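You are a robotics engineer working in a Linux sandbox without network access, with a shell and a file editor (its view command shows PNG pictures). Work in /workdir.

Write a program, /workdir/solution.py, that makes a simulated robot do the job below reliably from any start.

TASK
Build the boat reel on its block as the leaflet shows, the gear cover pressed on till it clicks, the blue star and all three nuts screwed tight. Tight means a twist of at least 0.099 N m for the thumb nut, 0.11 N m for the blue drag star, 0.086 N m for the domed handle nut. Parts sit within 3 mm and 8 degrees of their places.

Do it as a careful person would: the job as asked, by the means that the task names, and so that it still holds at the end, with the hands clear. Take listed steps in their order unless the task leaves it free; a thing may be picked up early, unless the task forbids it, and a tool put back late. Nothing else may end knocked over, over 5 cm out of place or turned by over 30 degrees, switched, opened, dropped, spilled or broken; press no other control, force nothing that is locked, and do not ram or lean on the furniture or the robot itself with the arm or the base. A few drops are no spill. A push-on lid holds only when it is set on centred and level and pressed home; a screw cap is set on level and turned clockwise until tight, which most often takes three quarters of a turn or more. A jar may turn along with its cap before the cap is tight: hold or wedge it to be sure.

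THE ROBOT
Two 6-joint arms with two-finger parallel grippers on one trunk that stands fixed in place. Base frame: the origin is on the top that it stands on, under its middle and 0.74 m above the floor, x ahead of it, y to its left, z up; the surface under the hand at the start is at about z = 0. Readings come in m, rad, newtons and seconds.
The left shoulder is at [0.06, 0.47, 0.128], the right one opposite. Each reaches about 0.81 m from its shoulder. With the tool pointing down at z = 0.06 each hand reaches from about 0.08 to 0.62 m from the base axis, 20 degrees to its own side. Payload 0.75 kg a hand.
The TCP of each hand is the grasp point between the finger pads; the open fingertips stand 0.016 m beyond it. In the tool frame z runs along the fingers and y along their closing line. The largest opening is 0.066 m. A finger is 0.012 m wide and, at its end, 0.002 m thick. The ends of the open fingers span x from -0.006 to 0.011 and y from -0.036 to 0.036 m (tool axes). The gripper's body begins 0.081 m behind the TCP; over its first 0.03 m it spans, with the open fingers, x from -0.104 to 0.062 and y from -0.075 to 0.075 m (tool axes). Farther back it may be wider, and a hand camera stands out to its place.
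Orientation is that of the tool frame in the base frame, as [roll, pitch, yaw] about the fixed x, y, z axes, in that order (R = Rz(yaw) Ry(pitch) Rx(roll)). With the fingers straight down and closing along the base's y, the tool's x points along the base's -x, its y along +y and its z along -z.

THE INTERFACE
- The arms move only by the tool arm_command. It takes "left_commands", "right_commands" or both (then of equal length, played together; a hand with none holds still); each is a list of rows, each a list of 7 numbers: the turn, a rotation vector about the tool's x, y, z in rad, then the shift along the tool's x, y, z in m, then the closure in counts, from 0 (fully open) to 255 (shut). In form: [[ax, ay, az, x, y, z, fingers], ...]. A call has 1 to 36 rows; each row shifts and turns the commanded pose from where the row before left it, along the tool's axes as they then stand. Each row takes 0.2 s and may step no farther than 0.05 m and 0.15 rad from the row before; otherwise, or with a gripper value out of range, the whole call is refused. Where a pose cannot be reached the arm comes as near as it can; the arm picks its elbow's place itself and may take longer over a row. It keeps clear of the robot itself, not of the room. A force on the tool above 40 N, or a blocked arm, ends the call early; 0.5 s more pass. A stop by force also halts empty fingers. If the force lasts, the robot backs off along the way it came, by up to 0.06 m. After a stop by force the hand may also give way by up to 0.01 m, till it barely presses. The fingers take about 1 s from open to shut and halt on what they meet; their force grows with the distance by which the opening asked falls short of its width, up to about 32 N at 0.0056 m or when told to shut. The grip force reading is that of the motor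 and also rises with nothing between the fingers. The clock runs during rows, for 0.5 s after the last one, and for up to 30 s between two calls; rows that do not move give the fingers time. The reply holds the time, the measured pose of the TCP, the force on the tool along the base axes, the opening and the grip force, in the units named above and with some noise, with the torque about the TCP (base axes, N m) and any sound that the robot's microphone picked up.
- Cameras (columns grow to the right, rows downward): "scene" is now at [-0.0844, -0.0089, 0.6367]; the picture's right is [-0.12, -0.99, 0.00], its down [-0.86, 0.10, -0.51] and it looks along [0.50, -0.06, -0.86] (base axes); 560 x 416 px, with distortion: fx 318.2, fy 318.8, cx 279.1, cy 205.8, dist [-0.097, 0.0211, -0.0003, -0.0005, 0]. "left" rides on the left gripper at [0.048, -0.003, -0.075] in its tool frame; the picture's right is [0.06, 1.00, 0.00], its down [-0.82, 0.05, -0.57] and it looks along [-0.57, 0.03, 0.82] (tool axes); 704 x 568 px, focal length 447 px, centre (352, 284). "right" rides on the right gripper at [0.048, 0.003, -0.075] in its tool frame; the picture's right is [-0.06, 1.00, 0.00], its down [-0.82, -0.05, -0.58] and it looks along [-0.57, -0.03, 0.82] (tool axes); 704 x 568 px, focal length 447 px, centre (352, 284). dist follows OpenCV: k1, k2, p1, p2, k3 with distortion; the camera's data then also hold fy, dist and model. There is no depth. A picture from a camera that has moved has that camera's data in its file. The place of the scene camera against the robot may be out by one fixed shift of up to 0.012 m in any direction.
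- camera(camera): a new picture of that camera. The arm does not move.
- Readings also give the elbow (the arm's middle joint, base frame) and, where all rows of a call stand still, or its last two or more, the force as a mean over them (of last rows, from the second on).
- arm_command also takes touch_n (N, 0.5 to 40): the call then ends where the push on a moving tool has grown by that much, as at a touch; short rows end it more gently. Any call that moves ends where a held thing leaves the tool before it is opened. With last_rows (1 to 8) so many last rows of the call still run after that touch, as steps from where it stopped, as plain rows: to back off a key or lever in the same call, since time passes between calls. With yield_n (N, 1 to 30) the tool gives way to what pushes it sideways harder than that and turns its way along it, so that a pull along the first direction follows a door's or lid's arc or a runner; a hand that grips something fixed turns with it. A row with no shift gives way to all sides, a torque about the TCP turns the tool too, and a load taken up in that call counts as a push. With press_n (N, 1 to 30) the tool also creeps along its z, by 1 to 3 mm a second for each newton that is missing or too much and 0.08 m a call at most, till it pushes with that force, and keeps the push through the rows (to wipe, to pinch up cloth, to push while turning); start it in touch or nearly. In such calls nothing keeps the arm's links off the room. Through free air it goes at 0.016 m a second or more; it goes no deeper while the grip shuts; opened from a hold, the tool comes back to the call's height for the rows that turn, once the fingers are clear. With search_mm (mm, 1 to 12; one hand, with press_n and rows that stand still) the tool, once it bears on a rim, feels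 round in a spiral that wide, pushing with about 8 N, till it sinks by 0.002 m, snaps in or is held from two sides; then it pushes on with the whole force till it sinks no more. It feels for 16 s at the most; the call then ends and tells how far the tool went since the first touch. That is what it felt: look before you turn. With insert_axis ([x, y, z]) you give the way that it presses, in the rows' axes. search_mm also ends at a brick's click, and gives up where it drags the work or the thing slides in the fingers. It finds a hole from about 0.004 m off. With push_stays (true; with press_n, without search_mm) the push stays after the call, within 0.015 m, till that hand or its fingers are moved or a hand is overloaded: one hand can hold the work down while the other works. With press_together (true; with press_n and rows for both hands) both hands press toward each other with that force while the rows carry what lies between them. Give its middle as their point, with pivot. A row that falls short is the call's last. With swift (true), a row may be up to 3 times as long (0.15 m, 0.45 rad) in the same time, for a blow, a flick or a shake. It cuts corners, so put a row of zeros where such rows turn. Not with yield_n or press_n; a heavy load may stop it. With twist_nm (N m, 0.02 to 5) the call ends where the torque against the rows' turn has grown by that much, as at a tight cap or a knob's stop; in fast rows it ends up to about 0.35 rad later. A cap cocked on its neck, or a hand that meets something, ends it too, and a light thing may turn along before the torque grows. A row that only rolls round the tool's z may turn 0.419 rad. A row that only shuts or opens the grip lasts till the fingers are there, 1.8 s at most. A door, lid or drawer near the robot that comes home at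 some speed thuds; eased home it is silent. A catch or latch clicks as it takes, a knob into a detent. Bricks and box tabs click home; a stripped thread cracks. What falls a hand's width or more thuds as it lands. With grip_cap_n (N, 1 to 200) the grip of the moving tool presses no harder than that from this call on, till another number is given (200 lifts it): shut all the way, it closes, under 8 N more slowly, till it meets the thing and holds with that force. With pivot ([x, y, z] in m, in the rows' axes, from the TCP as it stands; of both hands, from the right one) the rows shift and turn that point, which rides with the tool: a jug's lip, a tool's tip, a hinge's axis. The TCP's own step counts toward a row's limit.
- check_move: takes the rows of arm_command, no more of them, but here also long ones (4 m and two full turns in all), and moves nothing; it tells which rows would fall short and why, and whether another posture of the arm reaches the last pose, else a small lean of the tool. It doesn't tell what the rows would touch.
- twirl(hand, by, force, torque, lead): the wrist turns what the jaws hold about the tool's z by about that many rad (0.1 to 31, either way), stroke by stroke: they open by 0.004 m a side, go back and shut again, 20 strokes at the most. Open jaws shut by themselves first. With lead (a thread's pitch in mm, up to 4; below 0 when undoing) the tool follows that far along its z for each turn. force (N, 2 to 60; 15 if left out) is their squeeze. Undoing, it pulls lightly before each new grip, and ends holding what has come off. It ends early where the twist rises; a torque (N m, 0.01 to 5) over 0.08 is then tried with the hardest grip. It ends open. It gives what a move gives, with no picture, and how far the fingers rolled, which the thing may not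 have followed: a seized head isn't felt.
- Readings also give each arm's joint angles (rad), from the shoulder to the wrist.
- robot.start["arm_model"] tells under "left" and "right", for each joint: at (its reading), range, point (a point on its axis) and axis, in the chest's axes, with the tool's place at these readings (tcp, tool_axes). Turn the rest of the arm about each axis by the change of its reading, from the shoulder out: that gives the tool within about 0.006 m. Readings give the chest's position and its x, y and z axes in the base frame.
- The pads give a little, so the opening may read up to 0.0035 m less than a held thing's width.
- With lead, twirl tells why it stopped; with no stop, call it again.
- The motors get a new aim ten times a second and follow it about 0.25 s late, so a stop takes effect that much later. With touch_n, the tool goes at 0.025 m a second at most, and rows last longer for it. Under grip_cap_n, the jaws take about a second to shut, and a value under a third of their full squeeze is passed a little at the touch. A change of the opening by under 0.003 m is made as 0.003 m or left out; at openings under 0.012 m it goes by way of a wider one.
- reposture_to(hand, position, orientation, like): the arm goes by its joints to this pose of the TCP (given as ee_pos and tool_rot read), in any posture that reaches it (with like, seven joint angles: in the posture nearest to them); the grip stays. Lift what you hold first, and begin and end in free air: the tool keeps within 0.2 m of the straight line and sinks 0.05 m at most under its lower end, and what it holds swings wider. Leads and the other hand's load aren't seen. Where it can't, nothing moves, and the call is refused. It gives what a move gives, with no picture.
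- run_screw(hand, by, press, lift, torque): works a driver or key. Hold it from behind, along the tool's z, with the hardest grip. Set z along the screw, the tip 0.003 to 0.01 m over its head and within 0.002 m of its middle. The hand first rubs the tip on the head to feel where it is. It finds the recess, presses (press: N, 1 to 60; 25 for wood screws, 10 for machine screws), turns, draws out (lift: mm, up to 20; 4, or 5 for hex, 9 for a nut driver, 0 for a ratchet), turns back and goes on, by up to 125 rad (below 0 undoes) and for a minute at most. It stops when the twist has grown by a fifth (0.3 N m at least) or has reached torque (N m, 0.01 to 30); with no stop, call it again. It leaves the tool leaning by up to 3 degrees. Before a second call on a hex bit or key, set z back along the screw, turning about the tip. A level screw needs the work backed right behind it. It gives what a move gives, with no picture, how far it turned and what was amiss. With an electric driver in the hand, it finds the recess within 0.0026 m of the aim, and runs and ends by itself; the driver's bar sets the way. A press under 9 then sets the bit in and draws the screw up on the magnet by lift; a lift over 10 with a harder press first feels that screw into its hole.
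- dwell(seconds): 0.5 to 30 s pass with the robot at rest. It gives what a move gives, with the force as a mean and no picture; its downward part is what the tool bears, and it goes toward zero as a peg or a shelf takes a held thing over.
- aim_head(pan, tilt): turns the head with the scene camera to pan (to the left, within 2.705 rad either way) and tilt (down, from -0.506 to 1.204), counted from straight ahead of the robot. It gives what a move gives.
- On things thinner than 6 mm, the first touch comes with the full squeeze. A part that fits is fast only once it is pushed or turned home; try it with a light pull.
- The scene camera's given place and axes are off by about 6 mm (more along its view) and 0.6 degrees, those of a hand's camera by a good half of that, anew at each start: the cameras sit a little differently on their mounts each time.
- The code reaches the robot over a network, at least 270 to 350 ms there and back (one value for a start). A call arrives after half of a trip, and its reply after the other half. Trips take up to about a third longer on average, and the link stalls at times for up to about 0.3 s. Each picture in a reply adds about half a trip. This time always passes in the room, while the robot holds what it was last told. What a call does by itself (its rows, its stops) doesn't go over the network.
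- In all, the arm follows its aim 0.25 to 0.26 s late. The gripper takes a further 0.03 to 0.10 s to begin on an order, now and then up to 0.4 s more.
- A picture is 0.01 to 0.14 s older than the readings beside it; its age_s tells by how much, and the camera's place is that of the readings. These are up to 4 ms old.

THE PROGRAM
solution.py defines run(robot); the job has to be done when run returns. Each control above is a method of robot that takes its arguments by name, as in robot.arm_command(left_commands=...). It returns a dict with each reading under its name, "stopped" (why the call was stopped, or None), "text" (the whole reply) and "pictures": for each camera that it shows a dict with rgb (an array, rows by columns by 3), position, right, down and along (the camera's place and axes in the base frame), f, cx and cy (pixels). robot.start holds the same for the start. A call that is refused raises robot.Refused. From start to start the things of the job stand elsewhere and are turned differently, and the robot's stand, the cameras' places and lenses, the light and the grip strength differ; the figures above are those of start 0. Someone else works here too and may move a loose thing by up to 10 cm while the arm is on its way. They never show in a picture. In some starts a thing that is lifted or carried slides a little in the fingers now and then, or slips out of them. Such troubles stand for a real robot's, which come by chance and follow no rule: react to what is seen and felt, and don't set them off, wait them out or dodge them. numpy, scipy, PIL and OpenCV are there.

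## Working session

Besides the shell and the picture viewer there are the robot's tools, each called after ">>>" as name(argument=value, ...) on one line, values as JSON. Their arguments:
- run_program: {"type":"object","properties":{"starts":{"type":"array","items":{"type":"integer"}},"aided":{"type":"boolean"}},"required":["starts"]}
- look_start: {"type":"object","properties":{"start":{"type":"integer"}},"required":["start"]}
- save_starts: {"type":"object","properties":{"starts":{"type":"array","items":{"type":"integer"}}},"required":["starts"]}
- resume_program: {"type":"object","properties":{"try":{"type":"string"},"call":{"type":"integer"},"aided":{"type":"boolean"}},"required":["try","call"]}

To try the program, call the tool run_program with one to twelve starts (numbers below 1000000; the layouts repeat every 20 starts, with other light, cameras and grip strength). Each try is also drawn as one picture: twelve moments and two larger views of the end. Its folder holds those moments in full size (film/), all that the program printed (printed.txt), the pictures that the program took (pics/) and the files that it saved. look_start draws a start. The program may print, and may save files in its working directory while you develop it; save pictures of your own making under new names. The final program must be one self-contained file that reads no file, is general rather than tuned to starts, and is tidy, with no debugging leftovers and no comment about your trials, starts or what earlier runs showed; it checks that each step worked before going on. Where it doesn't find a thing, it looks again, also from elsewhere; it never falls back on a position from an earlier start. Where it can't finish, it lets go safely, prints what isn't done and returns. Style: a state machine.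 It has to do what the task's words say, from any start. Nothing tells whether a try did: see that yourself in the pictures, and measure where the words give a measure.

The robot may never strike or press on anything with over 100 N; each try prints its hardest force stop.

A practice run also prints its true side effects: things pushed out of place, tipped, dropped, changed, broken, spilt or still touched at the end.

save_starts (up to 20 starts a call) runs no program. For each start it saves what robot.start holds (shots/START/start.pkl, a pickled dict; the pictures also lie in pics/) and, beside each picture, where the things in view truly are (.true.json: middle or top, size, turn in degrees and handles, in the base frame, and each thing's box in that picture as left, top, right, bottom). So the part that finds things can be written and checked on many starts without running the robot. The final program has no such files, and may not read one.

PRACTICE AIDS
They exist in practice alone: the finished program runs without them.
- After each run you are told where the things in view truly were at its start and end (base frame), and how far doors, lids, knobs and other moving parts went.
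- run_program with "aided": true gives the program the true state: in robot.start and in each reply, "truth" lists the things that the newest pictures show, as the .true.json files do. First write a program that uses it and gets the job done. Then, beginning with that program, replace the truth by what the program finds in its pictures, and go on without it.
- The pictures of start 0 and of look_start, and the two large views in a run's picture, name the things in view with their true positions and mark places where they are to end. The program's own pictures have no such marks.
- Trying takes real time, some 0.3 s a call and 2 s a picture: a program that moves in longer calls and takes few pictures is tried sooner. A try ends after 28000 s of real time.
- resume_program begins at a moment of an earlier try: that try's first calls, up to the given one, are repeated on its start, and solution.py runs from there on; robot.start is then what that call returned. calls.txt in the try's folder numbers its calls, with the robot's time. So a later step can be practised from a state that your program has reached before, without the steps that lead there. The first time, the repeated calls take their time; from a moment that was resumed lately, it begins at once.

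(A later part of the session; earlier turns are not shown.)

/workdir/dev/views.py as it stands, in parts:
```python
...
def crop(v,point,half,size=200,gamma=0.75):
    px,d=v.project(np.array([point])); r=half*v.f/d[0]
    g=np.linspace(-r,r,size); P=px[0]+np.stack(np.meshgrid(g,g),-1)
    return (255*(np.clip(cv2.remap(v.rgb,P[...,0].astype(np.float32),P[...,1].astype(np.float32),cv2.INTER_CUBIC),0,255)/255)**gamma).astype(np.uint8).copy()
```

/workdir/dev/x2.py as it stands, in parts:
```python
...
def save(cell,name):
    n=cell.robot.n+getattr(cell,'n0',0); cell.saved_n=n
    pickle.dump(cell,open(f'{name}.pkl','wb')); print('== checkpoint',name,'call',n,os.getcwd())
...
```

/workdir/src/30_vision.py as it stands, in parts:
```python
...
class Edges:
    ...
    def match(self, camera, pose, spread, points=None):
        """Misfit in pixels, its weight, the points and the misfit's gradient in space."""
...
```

View /workdir/pics/m.png

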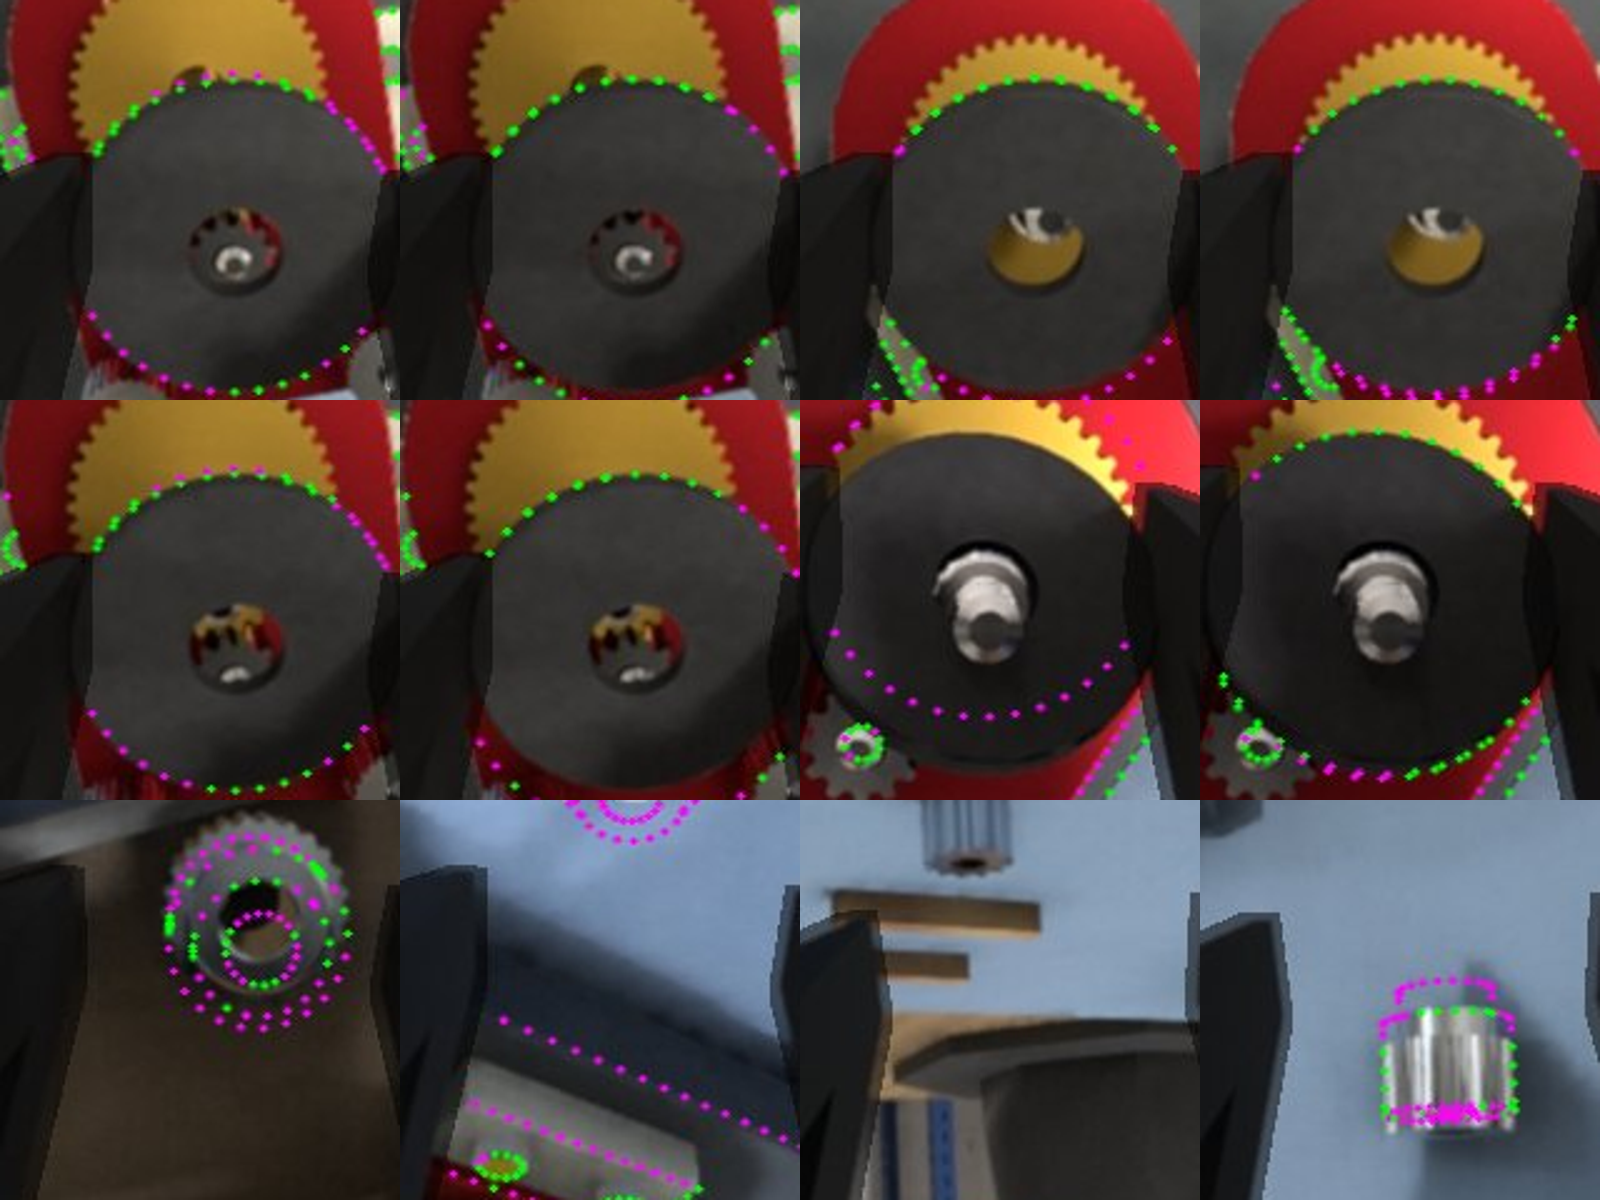

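```bash
cd /workdir; python - <<'E'
from PIL import Image
ims=[Image.open(f'/workdir/runs/032_start{r}/L{n:03d}.jpg').crop((102,20,602,460)) for r,n in ((22,714),(22,715),(5,185),(22,30),(26,186),(23,181-100))]
W=Image.new('RGB',(1500,880))
for k,i in enumerate(ims): W.paste(i,(k%3*500,k//3*440))
W.save('/workdir/pics/m.png')
E
cat > tools/lowers.py <<'E'
import sys,glob,re,numpy as np,collections
np.set_printoptions(precision=1,suppress=True,linewidth=200)
D=collections.defaultdict(list);P=collections.Counter()
for d in sorted(glob.glob(f'/workdir/runs/{sys.argv[1]}*')):
    k=None
    for l in open(d+'/log.txt'):
        m=re.match(r'([A-Z_]+) (.*?) (left|right) t=',l)
        if m: k=m[2] if m[1]=='FIT' else None
        m=re.match(r'  (lower|press|centre) (\S+): .*Fz (\S+) part \[(.*?)\]',l)
        if m and k:
            p=list(map(float,m[4].split()))
            if m[1]=='press': P[last]+=1
            else: last=(k,m[1][0],round(float(m[2]))); D[last].append([np.hypot(*p[:2]),p[2]-float(m[2]),float(m[3])])
for key in sorted(D,key=lambda k:(k[0],-k[2])):
    a=np.array(D[key]); print('%-11s %s %3d n=%2d'%(*key,len(a)),'lat',np.percentile(a[:,0],[50,90,100]),'lag',np.percentile(a[:,1],[0,50,90,100]),'Fz',np.percentile(a[:,2],[50,100]),'press',P[key])
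E
python tools/lowers.py 032
```

```text
black disc  c  49 n=12 lat [0.2 0.5 1.1] lag [-0.1  0.3  0.5  0.7] Fz [1. 4.] press 0
black disc  l  42 n=12 lat [0.4 1.  1. ] lag [-0.8 -0.2  1.7  3.4] Fz [1.5 6. ] press 1
black disc  l  38 n=11 lat [0.5 1.  1.1] lag [-2.3  0.2  0.8  1.3] Fz [4. 5.] press 0
black disc  l  32 n=12 lat [0.8 2.  2.1] lag [-30.6   1.1   3.7   5. ] Fz [5.5 8. ] press 3
black disc  l   5 n=12 lat [0.5 2.2 3.9] lag [-4.1  0.6  3.8 21.5] Fz [ 4. 20.] press 3
crank       c  12 n=11 lat [0.2 0.4 1. ] lag [-0.6  0.5  0.6  0.6] Fz [0. 5.] press 0
crank       l   6 n=11 lat [0.6 1.4 2.3] lag [-0.8  0.5  4.7  6.7] Fz [ 3. 13.] press 3
crank       l   2 n=10 lat [0.4 0.7 1. ] lag [-3.7 -0.3  0.4  1. ] Fz [4. 5.] press 0
domed nut   c   9 n=10 lat [0.2 0.3 0.4] lag [-0.8  0.3  0.5  0.6] Fz [-0.5  4. ] press 0
domed nut   l   5 n=10 lat [0.4 0.5 0.8] lag [-0.3  0.4  0.6  0.7] Fz [ 7. 15.] press 0
domed nut   l   4 n=10 lat [0.3 0.6 1.7] lag [1.2 2.  2.9 3.7] Fz [ 4. 10.] press 2
drag star   c  25 n=11 lat [0.3 0.4 0.6] lag [-1.2 -0.2  0.1  0.1] Fz [0. 5.] press 0
drag star   l  18 n=11 lat [0.7 1.2 1.8] lag [-2.2 -0.9  2.2  3.9] Fz [3. 4.] press 1
drag star   l  14 n= 7 lat [1.  1.9 2.1] lag [-4.8 -0.7  0.1  0.6] Fz [1. 4.] press 0
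drag star   l   8 n=11 lat [0.2 0.4 0.4] lag [-0.8 -0.1  1.   1.6] Fz [ 4. 13.] press 0
drag star   l   7 n=11 lat [0.2 0.4 0.5] lag [-0.3  0.2  0.8  1.7] Fz [ 3. 13.] press 0
gear cover  c  58 n=11 lat [0.2 0.4 0.4] lag [-2.   0.   0.5  1. ] Fz [-1.  1.] press 0
gear cover  l  51 n=11 lat [0.7 1.2 1.6] lag [-2.5 -0.3  1.6  2.1] Fz [3. 4.] press 0
gear cover  l   2 n=11 lat [0.5 0.9 1.5] lag [-0.2  0.8  2.1  3.5] Fz [5. 6.] press 1
main gear   c  58 n=13 lat [0.3 0.4 1. ] lag [-0.7  0.   0.7  0.8] Fz [0. 4.] press 0
main gear   l  51 n=13 lat [0.9 1.2 1.3] lag [-1.8  0.   1.   2.4] Fz [3. 4.] press 0
main gear   l  48 n=12 lat [0.8 1.5 2. ] lag [-2.3 -0.2  1.6  2.3] Fz [2.5 5. ] press 0
main gear   l  40 n=13 lat [0.4 0.7 0.8] lag [-1.5  0.8  3.8  5.5] Fz [ 4. 12.] press 2
main gear   l   2 n=13 lat [ 0.5  1.  17.1] lag [-1.2  0.5  9.4 37.3] Fz [ 4. 24.] press 2
pinion      c  16 n=11 lat [0.4 0.4 0.8] lag [-0.8  0.3  0.7  1.2] Fz [0. 5.] press 0
pinion      l   9 n=11 lat [0.5 2.3 2.8] lag [-1.   1.   6.   6.7] Fz [ 5. 12.] press 4
pinion      l   3 n=11 lat [0.3 0.6 0.7] lag [-2.5  1.9  3.3  4.9] Fz [ 5. 11.] press 4
side plate  c  24 n=12 lat [0.3 0.4 0.4] lag [-1.3  0.1  0.5  0.6] Fz [-1.  1.] press 0
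side plate  l  17 n=12 lat [0.9 2.2 3.5] lag [-2.   0.8  5.7  5.8] Fz [3.5 8. ] press 4
side plate  l  13 n=12 lat [0.7 0.8 1. ] lag [-12.2  -0.3   1.    1.6] Fz [3. 4.] press 0
side plate  l   2 n=12 lat [0.6 0.9 1. ] lag [-0.9 -0.3  1.1  1.6] Fz [2.5 4. ] press 0
sleeve      c  41 n=11 lat [0.3 0.4 0.9] lag [-0.8  0.   0.5  0.7] Fz [-1.  3.] press 0
sleeve      l  34 n=11 lat [0.7 0.9 1.9] lag [-4.8 -0.7 -0.1  0.6] Fz [4. 5.] press 0
sleeve      l  30 n= 9 lat [0.5 1.3 1.5] lag [-2.4 -0.4  0.1  0.1] Fz [3. 5.] press 0
sleeve      l  24 n=11 lat [0.3 1.3 2.5] lag [-2.1  0.6  5.   5.7] Fz [ 5. 13.] press 4
sleeve      l   4 n=11 lat [0.4 1.  1.1] lag [-3.9 -0.7  1.8  2. ] Fz [4. 5.] press 0
spool       c  65 n=13 lat [0.3 0.8 1. ] lag [-0.8 -0.2  0.3  2. ] Fz [-1.  4.] press 0
spool       l  65 n= 1 lat [0.3 0.3 0.3] lag [-0.5 -0.5 -0.5 -0.5] Fz [2. 2.] press 0
spool       l  58 n=13 lat [0.4 1.2 1.5] lag [-0.9  1.   4.   6.6] Fz [ 3. 11.] press 2
spool       l   2 n=13 lat [0.6 1.1 1.6] lag [-1.8  1.1  4.2 17.2] Fz [ 4. 26.] press 2
steel disc  c  45 n=11 lat [0.3 0.4 0.4] lag [-0.3  0.3  0.8  1.6] Fz [-1.  1.] press 0
steel disc  l  38 n=11 lat [0.6 1.4 2. ] lag [-2.6 -0.5  0.7  1.6] Fz [2. 5.] press 0
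steel disc  l  34 n= 9 lat [0.7 1.4 2.3] lag [-1.5 -0.3  0.5  0.5] Fz [3. 4.] press 0
steel disc  l  28 n=11 lat [0.4 0.7 0.8] lag [-1.2  0.7  2.1  4.2] Fz [ 5. 14.] press 1
steel disc  l   3 n=11 lat [0.5 0.6 0.6] lag [-2.2  0.4  1.3  1.4] Fz [ 4. 11.] press 0
thumb nut   c  12 n=24 lat [0.2 0.4 2.3] lag [-1.6  0.   0.6  0.6] Fz [-0.5  4. ] press 0
thumb nut   l   6 n=24 lat [0.3 0.7 0.9] lag [0.5 0.9 1.6 1.9] Fz [ 1.5 11. ] press 0
thumb nut   l   5 n=24 lat [0.4 0.7 1.1] lag [1.7 2.1 2.9 3.1] Fz [ 8. 13.] press 0
```

View /workdir/pics/m.png

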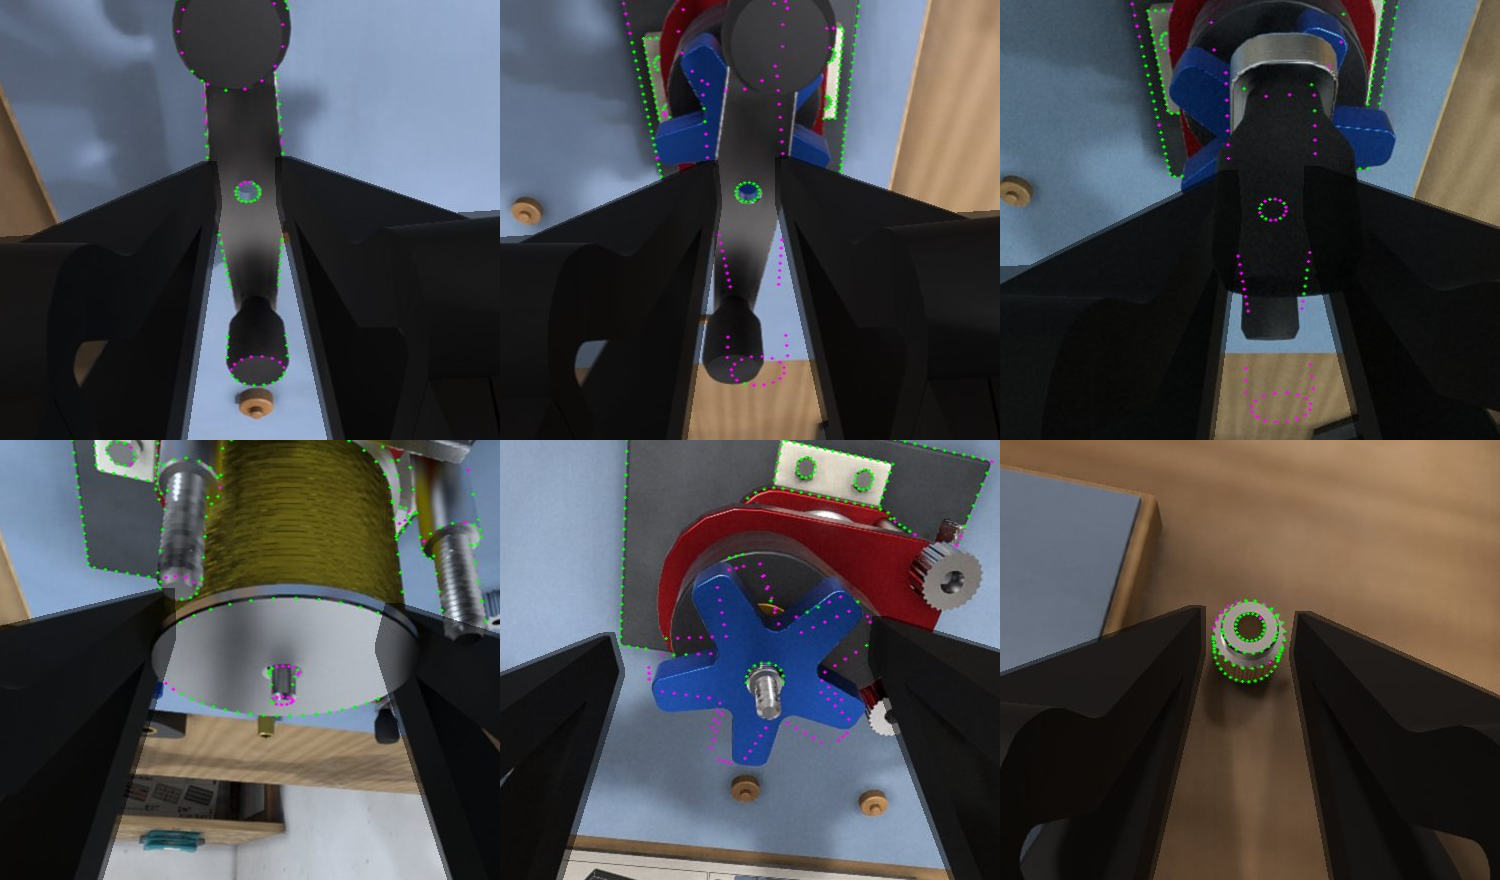

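```bash
cd /workdir; wc -l src/*.py; ls; ls runs | tail -20
```

```text
    16 src/00_head.py
    79 src/10_geometry.py
   126 src/20_shapes.py
   161 src/30_vision.py
   126 src/35_parts.py
   118 src/40_belief.py
   326 src/50_arm.py
   141 src/52_kinds.py
   239 src/55_plan.py
   136 src/58_find.py
   173 src/60_cell.py
   144 src/65_search.py
   295 src/70_hand.py
   194 src/80_job.py
  2274 total
ck
dev
pics
runs
shots
solution.py
src
start0
tools
029_start8
030_start0
030_start12
030_start3
030_start4
030_start6
030_start7
031_start4
032_start12
032_start20
032_start21
032_start22
032_start23
032_start24
032_start26
032_start27
032_start28
032_start30
032_start39
032_start5
```

```bash
cd /workdir; cat src/00_head.py src/10_geometry.py src/20_shapes.py src/30_vision.py
```

```text
import copy
import enum
import itertools
import math
import re

import cv2
import numpy as np
from numpy.lib.stride_tricks import sliding_window_view
from scipy.ndimage import maximum_filter1d
from scipy.optimize import linear_sum_assignment
from scipy.spatial.transform import Rotation

MM = 1e-3
DEG = math.pi / 180
UP = np.array([0.0, 0.0, 1.0])
# ---------------------------------------------------------------- geometry

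def rot(vector):
    """Rotation matrix of a rotation vector."""
    return cv2.Rodrigues(np.asarray(vector, float))[0]


def rotvec(matrix):
    return Rotation.from_matrix(matrix).as_rotvec()


def rot_x(angle):
    c, s = math.cos(angle), math.sin(angle)
    return np.array([[1, 0, 0], [0, c, -s], [0, s, c]])


def rot_y(angle):
    c, s = math.cos(angle), math.sin(angle)
    return np.array([[c, 0, s], [0, 1, 0], [-s, 0, c]])


def rot_z(angle):
    c, s = math.cos(angle), math.sin(angle)
    return np.array([[c, -s, 0], [s, c, 0], [0, 0, 1]])


def unit(vector):
    return vector / (np.linalg.norm(vector, axis=-1, keepdims=True) + 1e-12)


def wrap(angle, period=2 * math.pi):
    return (angle + period / 2) % period - period / 2


def turn_between(a, b):
    """The smallest rotation that takes direction a to direction b."""
    axis = np.cross(a, b)
    return rot(unit(axis) * math.atan2(np.linalg.norm(axis), np.dot(a, b)))


class Pose:
    """A rigid placement: position p and rotation matrix R."""

    def __init__(self, p=(0, 0, 0), R=None):
        self.p = np.array(p, float)
        self.R = np.eye(3) if R is None else np.array(R, float)

    def __mul__(self, other):
        return Pose(self.p + self.R @ other.p, self.R @ other.R)

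    def __call__(self, points):
        return np.asarray(points, float) @ self.R.T + self.p

    def inv(self):
        return Pose(-self.R.T @ self.p, self.R.T)

    def nudged(self, step):
        """Shifted by step[:3] and turned about its own origin by step[3:], in the outer axes."""
        return Pose(self.p + step[:3], rot(step[3:]) @ self.R)

    def shifted(self, shift):
        return Pose(self.p + shift, self.R)

    def minus(self, other):
        """The step with which other.nudged(step) is this pose."""
        return np.r_[self.p - other.p, rotvec(self.R @ other.R.T)]

    @property
    def yaw(self):
        return math.atan2(self.R[1, 0] - self.R[0, 1], self.R[0, 0] + self.R[1, 1])

    @property
    def tilt(self):
        return math.acos(np.clip(self.R[2, 2], -1, 1))


def twists_about(point, axes):
    """The twists (shift at the origin, turn) of shifts along the axes and turns about them at point."""
    return np.block([[axes, np.cross(point, axes.T).T], [np.zeros((3, 3)), axes]])
# ---------------------------------------------------------------- shapes of the things

ANY, BLUE, RED, BRASS, DARK, LIGHT = range(6)


def arc(cx, cy, radius, start=0.0, end=360.0, count=12):
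    angles = np.radians(np.linspace(start, end, count))
    return np.c_[cx + radius * np.cos(angles), cy + radius * np.sin(angles)]


def box(x0, x1, y0, y1):
    return np.array([[x0, y0], [x1, y0], [x1, y1], [x0, y1]], float)


class Shape:
    """Upright solids that hide things, and the edges to look for. Built in mm, kept in m.

    Each edge point has a tangent, a direction out of its face and a cue: the colour that is
    expected to fade in that direction.
    """

    def __init__(self):
        self.cylinders, self.prisms, self.flanks = [], [], []
        self.points, self.tangents, self.outward = (np.zeros((0, 3)) for _ in range(3))
        self.cues, self.weights = np.zeros(0, int), np.zeros(0)
        self.skin, self.walls = np.zeros((0, 3)), np.zeros(0, bool)

    def _cover(self, corners, z0, z1):
        """Add points all over the surface of an upright solid."""
        low = np.floor(corners.min(axis=0)) - 1
        inside = np.zeros(np.ceil(corners.max(axis=0) - low).astype(int)[::-1] + 2, np.uint8)
        cv2.fillConvexPoly(inside, np.round(corners - low).astype(np.int32), 1)
        face, wall = (np.argwhere(mask)[:, ::-1] + low for mask in (inside, inside - cv2.erode(inside, None)))
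        layers = [(face, z0), (face, z1)] + [(wall, z) for z in np.arange(z0 + 1.5, z1, 1.5)]
        self.skin = np.vstack([self.skin] + [np.c_[flat, np.full(len(flat), z)] * MM for flat, z in layers])
        self.walls = np.r_[self.walls, np.zeros(2 * len(face), bool), np.ones(len(wall) * (len(layers) - 2), bool)]

    def _add(self, points, tangents, outward, cue, weight):
        self.points = np.vstack([self.points, points * MM])
        self.tangents = np.vstack([self.tangents, tangents])
        self.outward = np.vstack([self.outward, outward])
        self.cues = np.r_[self.cues, np.full(len(points), cue)]
        self.weights = np.r_[self.weights, np.full(len(points), weight)]
        return self

    def ring(self, cx, cy, radius, z, cue=ANY, count=24, hole=False, weight=1.0):
        angles = (np.arange(count) + 0.5) * 2 * math.pi / count
        out = np.c_[np.cos(angles), np.sin(angles), np.zeros(count)]
        return self._add(out * radius + [cx, cy, z], np.cross(UP, out), -out if hole else out, cue, weight)

    def outline(self, corners, z, cue=ANY, count=48, weight=1.0):
        """The edge of a counter-clockwise polygon at height z."""
        sides = np.roll(corners, -1, 0) - corners
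        lengths = np.linalg.norm(sides, axis=1)
        ends = np.cumsum(lengths)
        along = (np.arange(count) + 0.5) * ends[-1] / count
        k = np.searchsorted(ends, along)
        tangents = np.c_[unit(sides[k]), np.zeros(count)]
        flat = corners[k] + tangents[:, :2] * (along - ends[k] + lengths[k])[:, None]
        return self._add(np.c_[flat, np.full(count, z)], tangents, np.cross(tangents, UP), cue, weight)

    def segment(self, start, end, outward, cue=ANY, count=8, weight=1.0):
        start, end = np.array(start, float), np.array(end, float)
        points = start + (np.arange(count) + 0.5)[:, None] / count * (end - start)
        return self._add(points, np.tile(unit(end - start), (count, 1)), np.tile(outward, (count, 1)), cue, weight)

    def cylinder(self, cx, cy, radius, z0, z1, cue=ANY, flank=0, weight=1.0):
        """A solid cylinder, with so many edge points on each side of its silhouette."""
        self.cylinders.append(np.array([cx, cy, radius, z0, z1]) * MM)
        self._cover(arc(cx, cy, radius - 0.3, count=33), z0, z1)
        for z in z0 + (np.arange(flank) + 0.5) * (z1 - z0) / max(flank, 1):
            self.flanks.append([cx * MM, cy * MM, z * MM, radius * MM, cue, weight])
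        return self

    def prism(self, corners, z0, z1):
        """A solid on a convex, counter-clockwise polygon."""
        self._cover(corners, z0, z1)
        return self.screen(corners, z0, z1)

    def screen(self, corners, z0, z1):
        """Like a prism, but only to hide things."""
        sides = np.roll(corners, -1, 0) - corners
        keep = np.linalg.norm(sides, axis=1) > 1e-6
        normals = np.cross(np.c_[unit(sides[keep]), np.zeros(keep.sum())], UP)
        offsets = np.sum(normals[:, :2] * corners[keep], axis=1)
        self.prisms.append((np.vstack([normals, UP, -UP]), np.r_[offsets, z1, -z0] * MM))
        return self

    def edges(self, eye):
        """Points, tangents, outward directions, cues and weights as seen from eye (own axes)."""
        parts = [(self.points, self.tangents, self.outward, self.cues, self.weights)]
        if self.flanks:
            f = np.array(self.flanks)
            toward = (eye - f[:, :3]) * [1, 1, 0]
            cos = np.clip(f[:, 3] / (np.linalg.norm(toward, axis=1) + 1e-9), 0, 1)[:, None]
            toward = unit(toward)
            for side in (1, -1):
                out = toward * cos + side * np.cross(UP, toward) * np.sqrt(1 - cos ** 2)
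                parts.append((f[:, :3] + out * f[:, 3:4], np.tile(UP, (len(f), 1)), out,
                              f[:, 4].astype(int), f[:, 5] * (cos[:, 0] < 0.7)))
        return [np.concatenate(column) for column in zip(*parts)]

    def hides(self, eye, points, grow=0.0):
        """Which of the points lie behind the solids, seen from eye (all in own axes)."""
        hidden = np.zeros(len(points), bool)
        rays = points - eye
        reach = 1 - (0.6 * MM + 3 * max(grow, 0)) / np.linalg.norm(rays, axis=1)
        grow -= 0.12 * MM
        rays = np.where(np.abs(rays) < 1e-9, 1e-9, rays)
        flat = rays[:, 0] ** 2 + rays[:, 1] ** 2
        for cx, cy, radius, z0, z1 in self.cylinders:
            ox, oy = eye[0] - cx, eye[1] - cy
            half = (ox * rays[:, 0] + oy * rays[:, 1]) / flat
            root = half ** 2 - (ox * ox + oy * oy - (radius + grow) ** 2) / flat
            width = np.sqrt(np.maximum(root, 0))
            a, b = (z0 - grow - eye[2]) / rays[:, 2], (z1 + grow - eye[2]) / rays[:, 2]
            enter = np.maximum(np.maximum(-half - width, np.minimum(a, b)), 0)
            leave = np.minimum(np.minimum(-half + width, np.maximum(a, b)), reach)
            hidden |= (root > 0) & (enter < leave)
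        for normals, offsets in self.prisms:
            speed = rays @ normals.T
            speed = np.where(np.abs(speed) < 1e-12, 1e-12, speed)
            at = (offsets + grow - normals @ eye) / speed
            enter = np.where(speed < 0, at, 0).max(axis=1)
            hidden |= np.maximum(enter, 0) < np.minimum(np.where(speed > 0, at, 1).min(axis=1), reach)
        return hidden
# ---------------------------------------------------------------- pictures and edge fitting

FINE_PIXELS = 0.8


def colour_cues(rgb):
    """How much of each cue's colour there is in the given pixels (last axis: r, g, b)."""
    r, g, b = rgb[..., 0], rgb[..., 1], rgb[..., 2]
    total = r + g + b + 24
    level = 0.25 * np.log(total)
    return np.stack([np.zeros_like(r), 1.5 * (b - r) / total, (r - g) / total,
                     1.5 * (np.minimum(r, g) - b) / total, -level, level], axis=-1)


class View:
    """One picture, free of distortion, with the pose of its camera (x right, y down, z ahead)."""

    def __init__(self, picture):
        rgb = np.asarray(picture["rgb"], np.float32)
        self.f, self.centre = float(picture["f"]), np.array([picture["cx"], picture["cy"]], float) - 0.5
        if picture.get("dist") is not None:
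            lens = np.array([[self.f, 0, self.centre[0]], [0, picture["fy"], self.centre[1]], [0, 0, 1]])
            plain = np.array([[self.f, 0, self.centre[0]], [0, self.f, self.centre[1]], [0, 0, 1]])
            rgb = cv2.undistort(rgb, lens, np.asarray(picture["dist"], float), None, plain)
        self.rgb = np.round(cv2.GaussianBlur(rgb, (0, 0), 0.6)).astype(np.uint8)
        self.height, self.width = rgb.shape[:2]
        axes = np.c_[picture["right"], picture["down"], picture["along"]]
        self.pose = Pose(picture["position"], Rotation.from_matrix(axes).as_matrix())
        self.free = np.ones(rgb.shape[:2], bool)

    def project(self, points, pose=None):
        """Pixels and depths of points."""
        pose = pose or self.pose
        local = (points - pose.p) @ pose.R
        depth = local[..., 2]
        return local[..., :2] / np.maximum(depth, 1e-3)[..., None] * self.f + self.centre, depth

    def rays(self, pixels):
        flat = (np.asarray(pixels, float) - self.centre) / self.f
        return np.concatenate([flat, np.ones(flat.shape[:-1] + (1,))], axis=-1) @ self.pose.R.T

    def on_level(self, pixels, z):
        """The points at height z that the pixels show."""
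        rays = self.rays(pixels)
        return self.pose.p + rays * ((z - self.pose.p[2]) / np.minimum(rays[..., 2], -1e-3))[..., None]

    def shows(self, pixels, depth, margin=3):
        """Which pixels lie in the picture and are not covered by the robot."""
        u, v = pixels[..., 0], pixels[..., 1]
        inside = (depth > 0.02) & (u >= margin) & (v >= margin) & (u < self.width - margin) & (v < self.height - margin)
        return inside & self.free[np.clip(v, 0, self.height - 1).astype(int), np.clip(u, 0, self.width - 1).astype(int)]

    def sample(self, pixels):
        """Colours at a 2-d array of pixels."""
        u, v = pixels[..., 0].astype(np.float32), pixels[..., 1].astype(np.float32)
        return cv2.remap(self.rgb, u, v, cv2.INTER_LINEAR, borderMode=cv2.BORDER_REPLICATE).astype(np.float32)

    def slopes(self, pixels, ways):
        """The squared relative slope of the picture round each of the pixels, along the way given for it."""
        around = pixels[:, None] + np.array([[0, 0], [1, 0], [-1, 0], [0, 1], [0, -1]])
        ahead, behind = self.sample(around + ways[:, None]), self.sample(around - ways[:, None])
        return np.sum(((ahead - behind) / ((ahead + behind).mean(axis=2, keepdims=True) + 50)) ** 2, axis=2).mean(axis=1)


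class Body:
    """A shape at a pose."""

    def __init__(self, shape, pose):
        self.shape, self.pose = shape, pose

    def hides(self, eye, points, grow=0.0):
        back = self.pose.inv()
        return self.shape.hides(back(eye), back(points), grow)


class Edges:
    """The visible edge points of a body in a view, and the picture's edges found near each of them."""

    def __init__(self, view, body, others=(), reach=6.0, grow=0.0):
        points, tangents, outward, cues, weights = body.shape.edges(body.pose.inv()(view.pose.p))
        world = body.pose(points)
        pixels, depth = view.project(world)
        self.index = np.flatnonzero(view.shows(pixels, depth) & (weights > 0))
        for other in {id(b): b for b in (body, *others)}.values():
            if len(self.index):
                self.index = self.index[~other.hides(view.pose.p, world[self.index], 0 if other is body else grow)]
        k = self.index
        self.view, self.body, self.points, self.weights, self.cues = view, body, points[k], weights[k], cues[k]
        self.pixels = pixels[k]
        along = unit(view.project(body.pose(points[k] + 0.1 * MM * tangents[k]))[0] - self.pixels)
        self.normals = along[:, ::-1] * [1, -1]
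        out = view.project(body.pose(points[k] + 0.1 * MM * outward[k]))[0] - self.pixels
        self.normals *= np.where(np.sum(self.normals * out, axis=1) < 0, -1, 1)[:, None]
        self.offsets, self.strengths = np.zeros((len(k), 4)), np.zeros((len(k), 4))
        if len(k) and reach:
            self._search(along, reach)

    def _search(self, along, reach):
        steps = np.arange(-round(reach) - 3, round(reach) + 3.01, 0.5)
        line = self.pixels[:, None] + steps[:, None] * self.normals[:, None]
        profile = sum(self.view.sample(line + side * along[:, None]) for side in (-1.2, 0, 1.2)) / 3
        slope = np.linalg.norm(profile[:, 2:] - profile[:, :-2], axis=2)[:, 4:-4]
        before, after = profile[:, 2:-8], profile[:, 8:-2]
        contrast = slope / ((before + after).mean(axis=2) / 2 + 25)
        fade = np.take_along_axis(colour_cues(before) - colour_cues(after), self.cues[:, None, None], axis=2)[..., 0]
        strength = contrast ** 2 / (contrast ** 2 + 0.09 ** 2)
        strength *= np.where(self.cues[:, None] == ANY, 1, np.clip(fade / 0.05, 0, 1))
        left, middle, right = slope[:, :-2], slope[:, 1:-1], slope[:, 2:]
        fine = 0.25 * (left - right) / np.minimum(left - 2 * middle + right, -1e-6)
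        strength = strength[:, 1:-1] * ((middle >= left) & (middle > right))
        strength *= np.sqrt(middle / (cv2.dilate(slope, np.ones((1, 13), np.uint8))[:, 1:-1] + 1e-6))
        best = np.argsort(-strength, axis=1)[:, :4]
        self.offsets = np.take_along_axis(steps[6:-6] + np.clip(fine, -0.5, 0.5), best, axis=1)
        self.strengths = np.take_along_axis(strength, best, axis=1)

    def match(self, camera, pose, spread, points=None):
        """Misfit in pixels, its weight, the points and the misfit's gradient in space."""
        world = pose(self.points if points is None else points)
        pixels, depth = self.view.project(world, camera)
        misfit = np.sum((pixels - self.pixels) * self.normals, axis=1)[:, None] - self.offsets
        belief = self.strengths * np.exp(-0.5 * (misfit / spread) ** 2)
        total = belief.sum(axis=1)
        flat = (pixels - self.view.centre) / self.view.f
        gradient = np.c_[self.normals, -np.sum(self.normals * flat, axis=1)] * (self.view.f / depth)[:, None]
        return ((belief * misfit).sum(axis=1) / (total + 1e-9), self.weights * total / (total + 0.25),
                world, gradient @ camera.R.T)

    def normal_equations(self, camera, pose, spread):
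        """Hessian and gradient of the misfit for a twist of the body, allowing for a model that is a little off."""
        misfit, weight, world, gradient = self.match(camera, pose, spread)
        rows = np.c_[gradient, np.cross(world, gradient), np.ones(len(world))]
        weight = weight / max(1.0, 0.5 * spread ** 2)
        hessian, pull = rows.T @ (rows * weight[:, None]), rows.T @ (weight * misfit)
        slack = np.zeros((7, 7))
        slack[:6, :6] = twists_about(world.mean(axis=0), np.eye(3)) * ([0.08 * MM] * 3 + [0.03 * DEG] * 3)
        slack[6, 6] = 0.3
        damp = np.linalg.inv(np.eye(7) + hessian @ slack @ slack.T)
        return (damp @ hessian)[:6, :6], (damp @ pull)[:6]

    def lengths(self):
        """How much of the picture each point stands for: less where they crowd."""
        apart = np.sum((self.pixels[:, None] - self.pixels) ** 2, axis=2)
        return self.weights / np.exp(-apart / 12).sum(axis=1)

    def support(self, camera, pose):
        """The share of the visible edges that lie on an edge of the picture, and how much of them is visible."""
        if not len(self.points):
            return 0.0, 0.0
        lengths = self.lengths()
        return self.match(camera, pose, 1.0)[1] / self.weights @ lengths / lengths.sum() / 0.8, lengths.sum()


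def boldness(view, points, outward, cues, weights, width):
    """For each of many placements (first axis): how well the colours change across the edges as expected."""
    (inner, depth), (outer, _) = view.project(points - width * outward), view.project(points + width * outward)
    seen = view.shows(inner, depth) & view.shows(outer, depth)
    inner, outer = view.sample(inner), view.sample(outer)
    change = np.linalg.norm(inner - outer, axis=-1) / ((inner + outer).mean(axis=-1) / 2 + 25)
    fade = (colour_cues(inner) - colour_cues(outer))[..., np.arange(len(cues)), cues]
    score = np.where(cues == ANY, np.minimum(change / 0.5, 1), np.clip(fade / 0.12, -0.3, 1))
    return np.where(seen, score, 0.3) @ weights / weights.sum()
```

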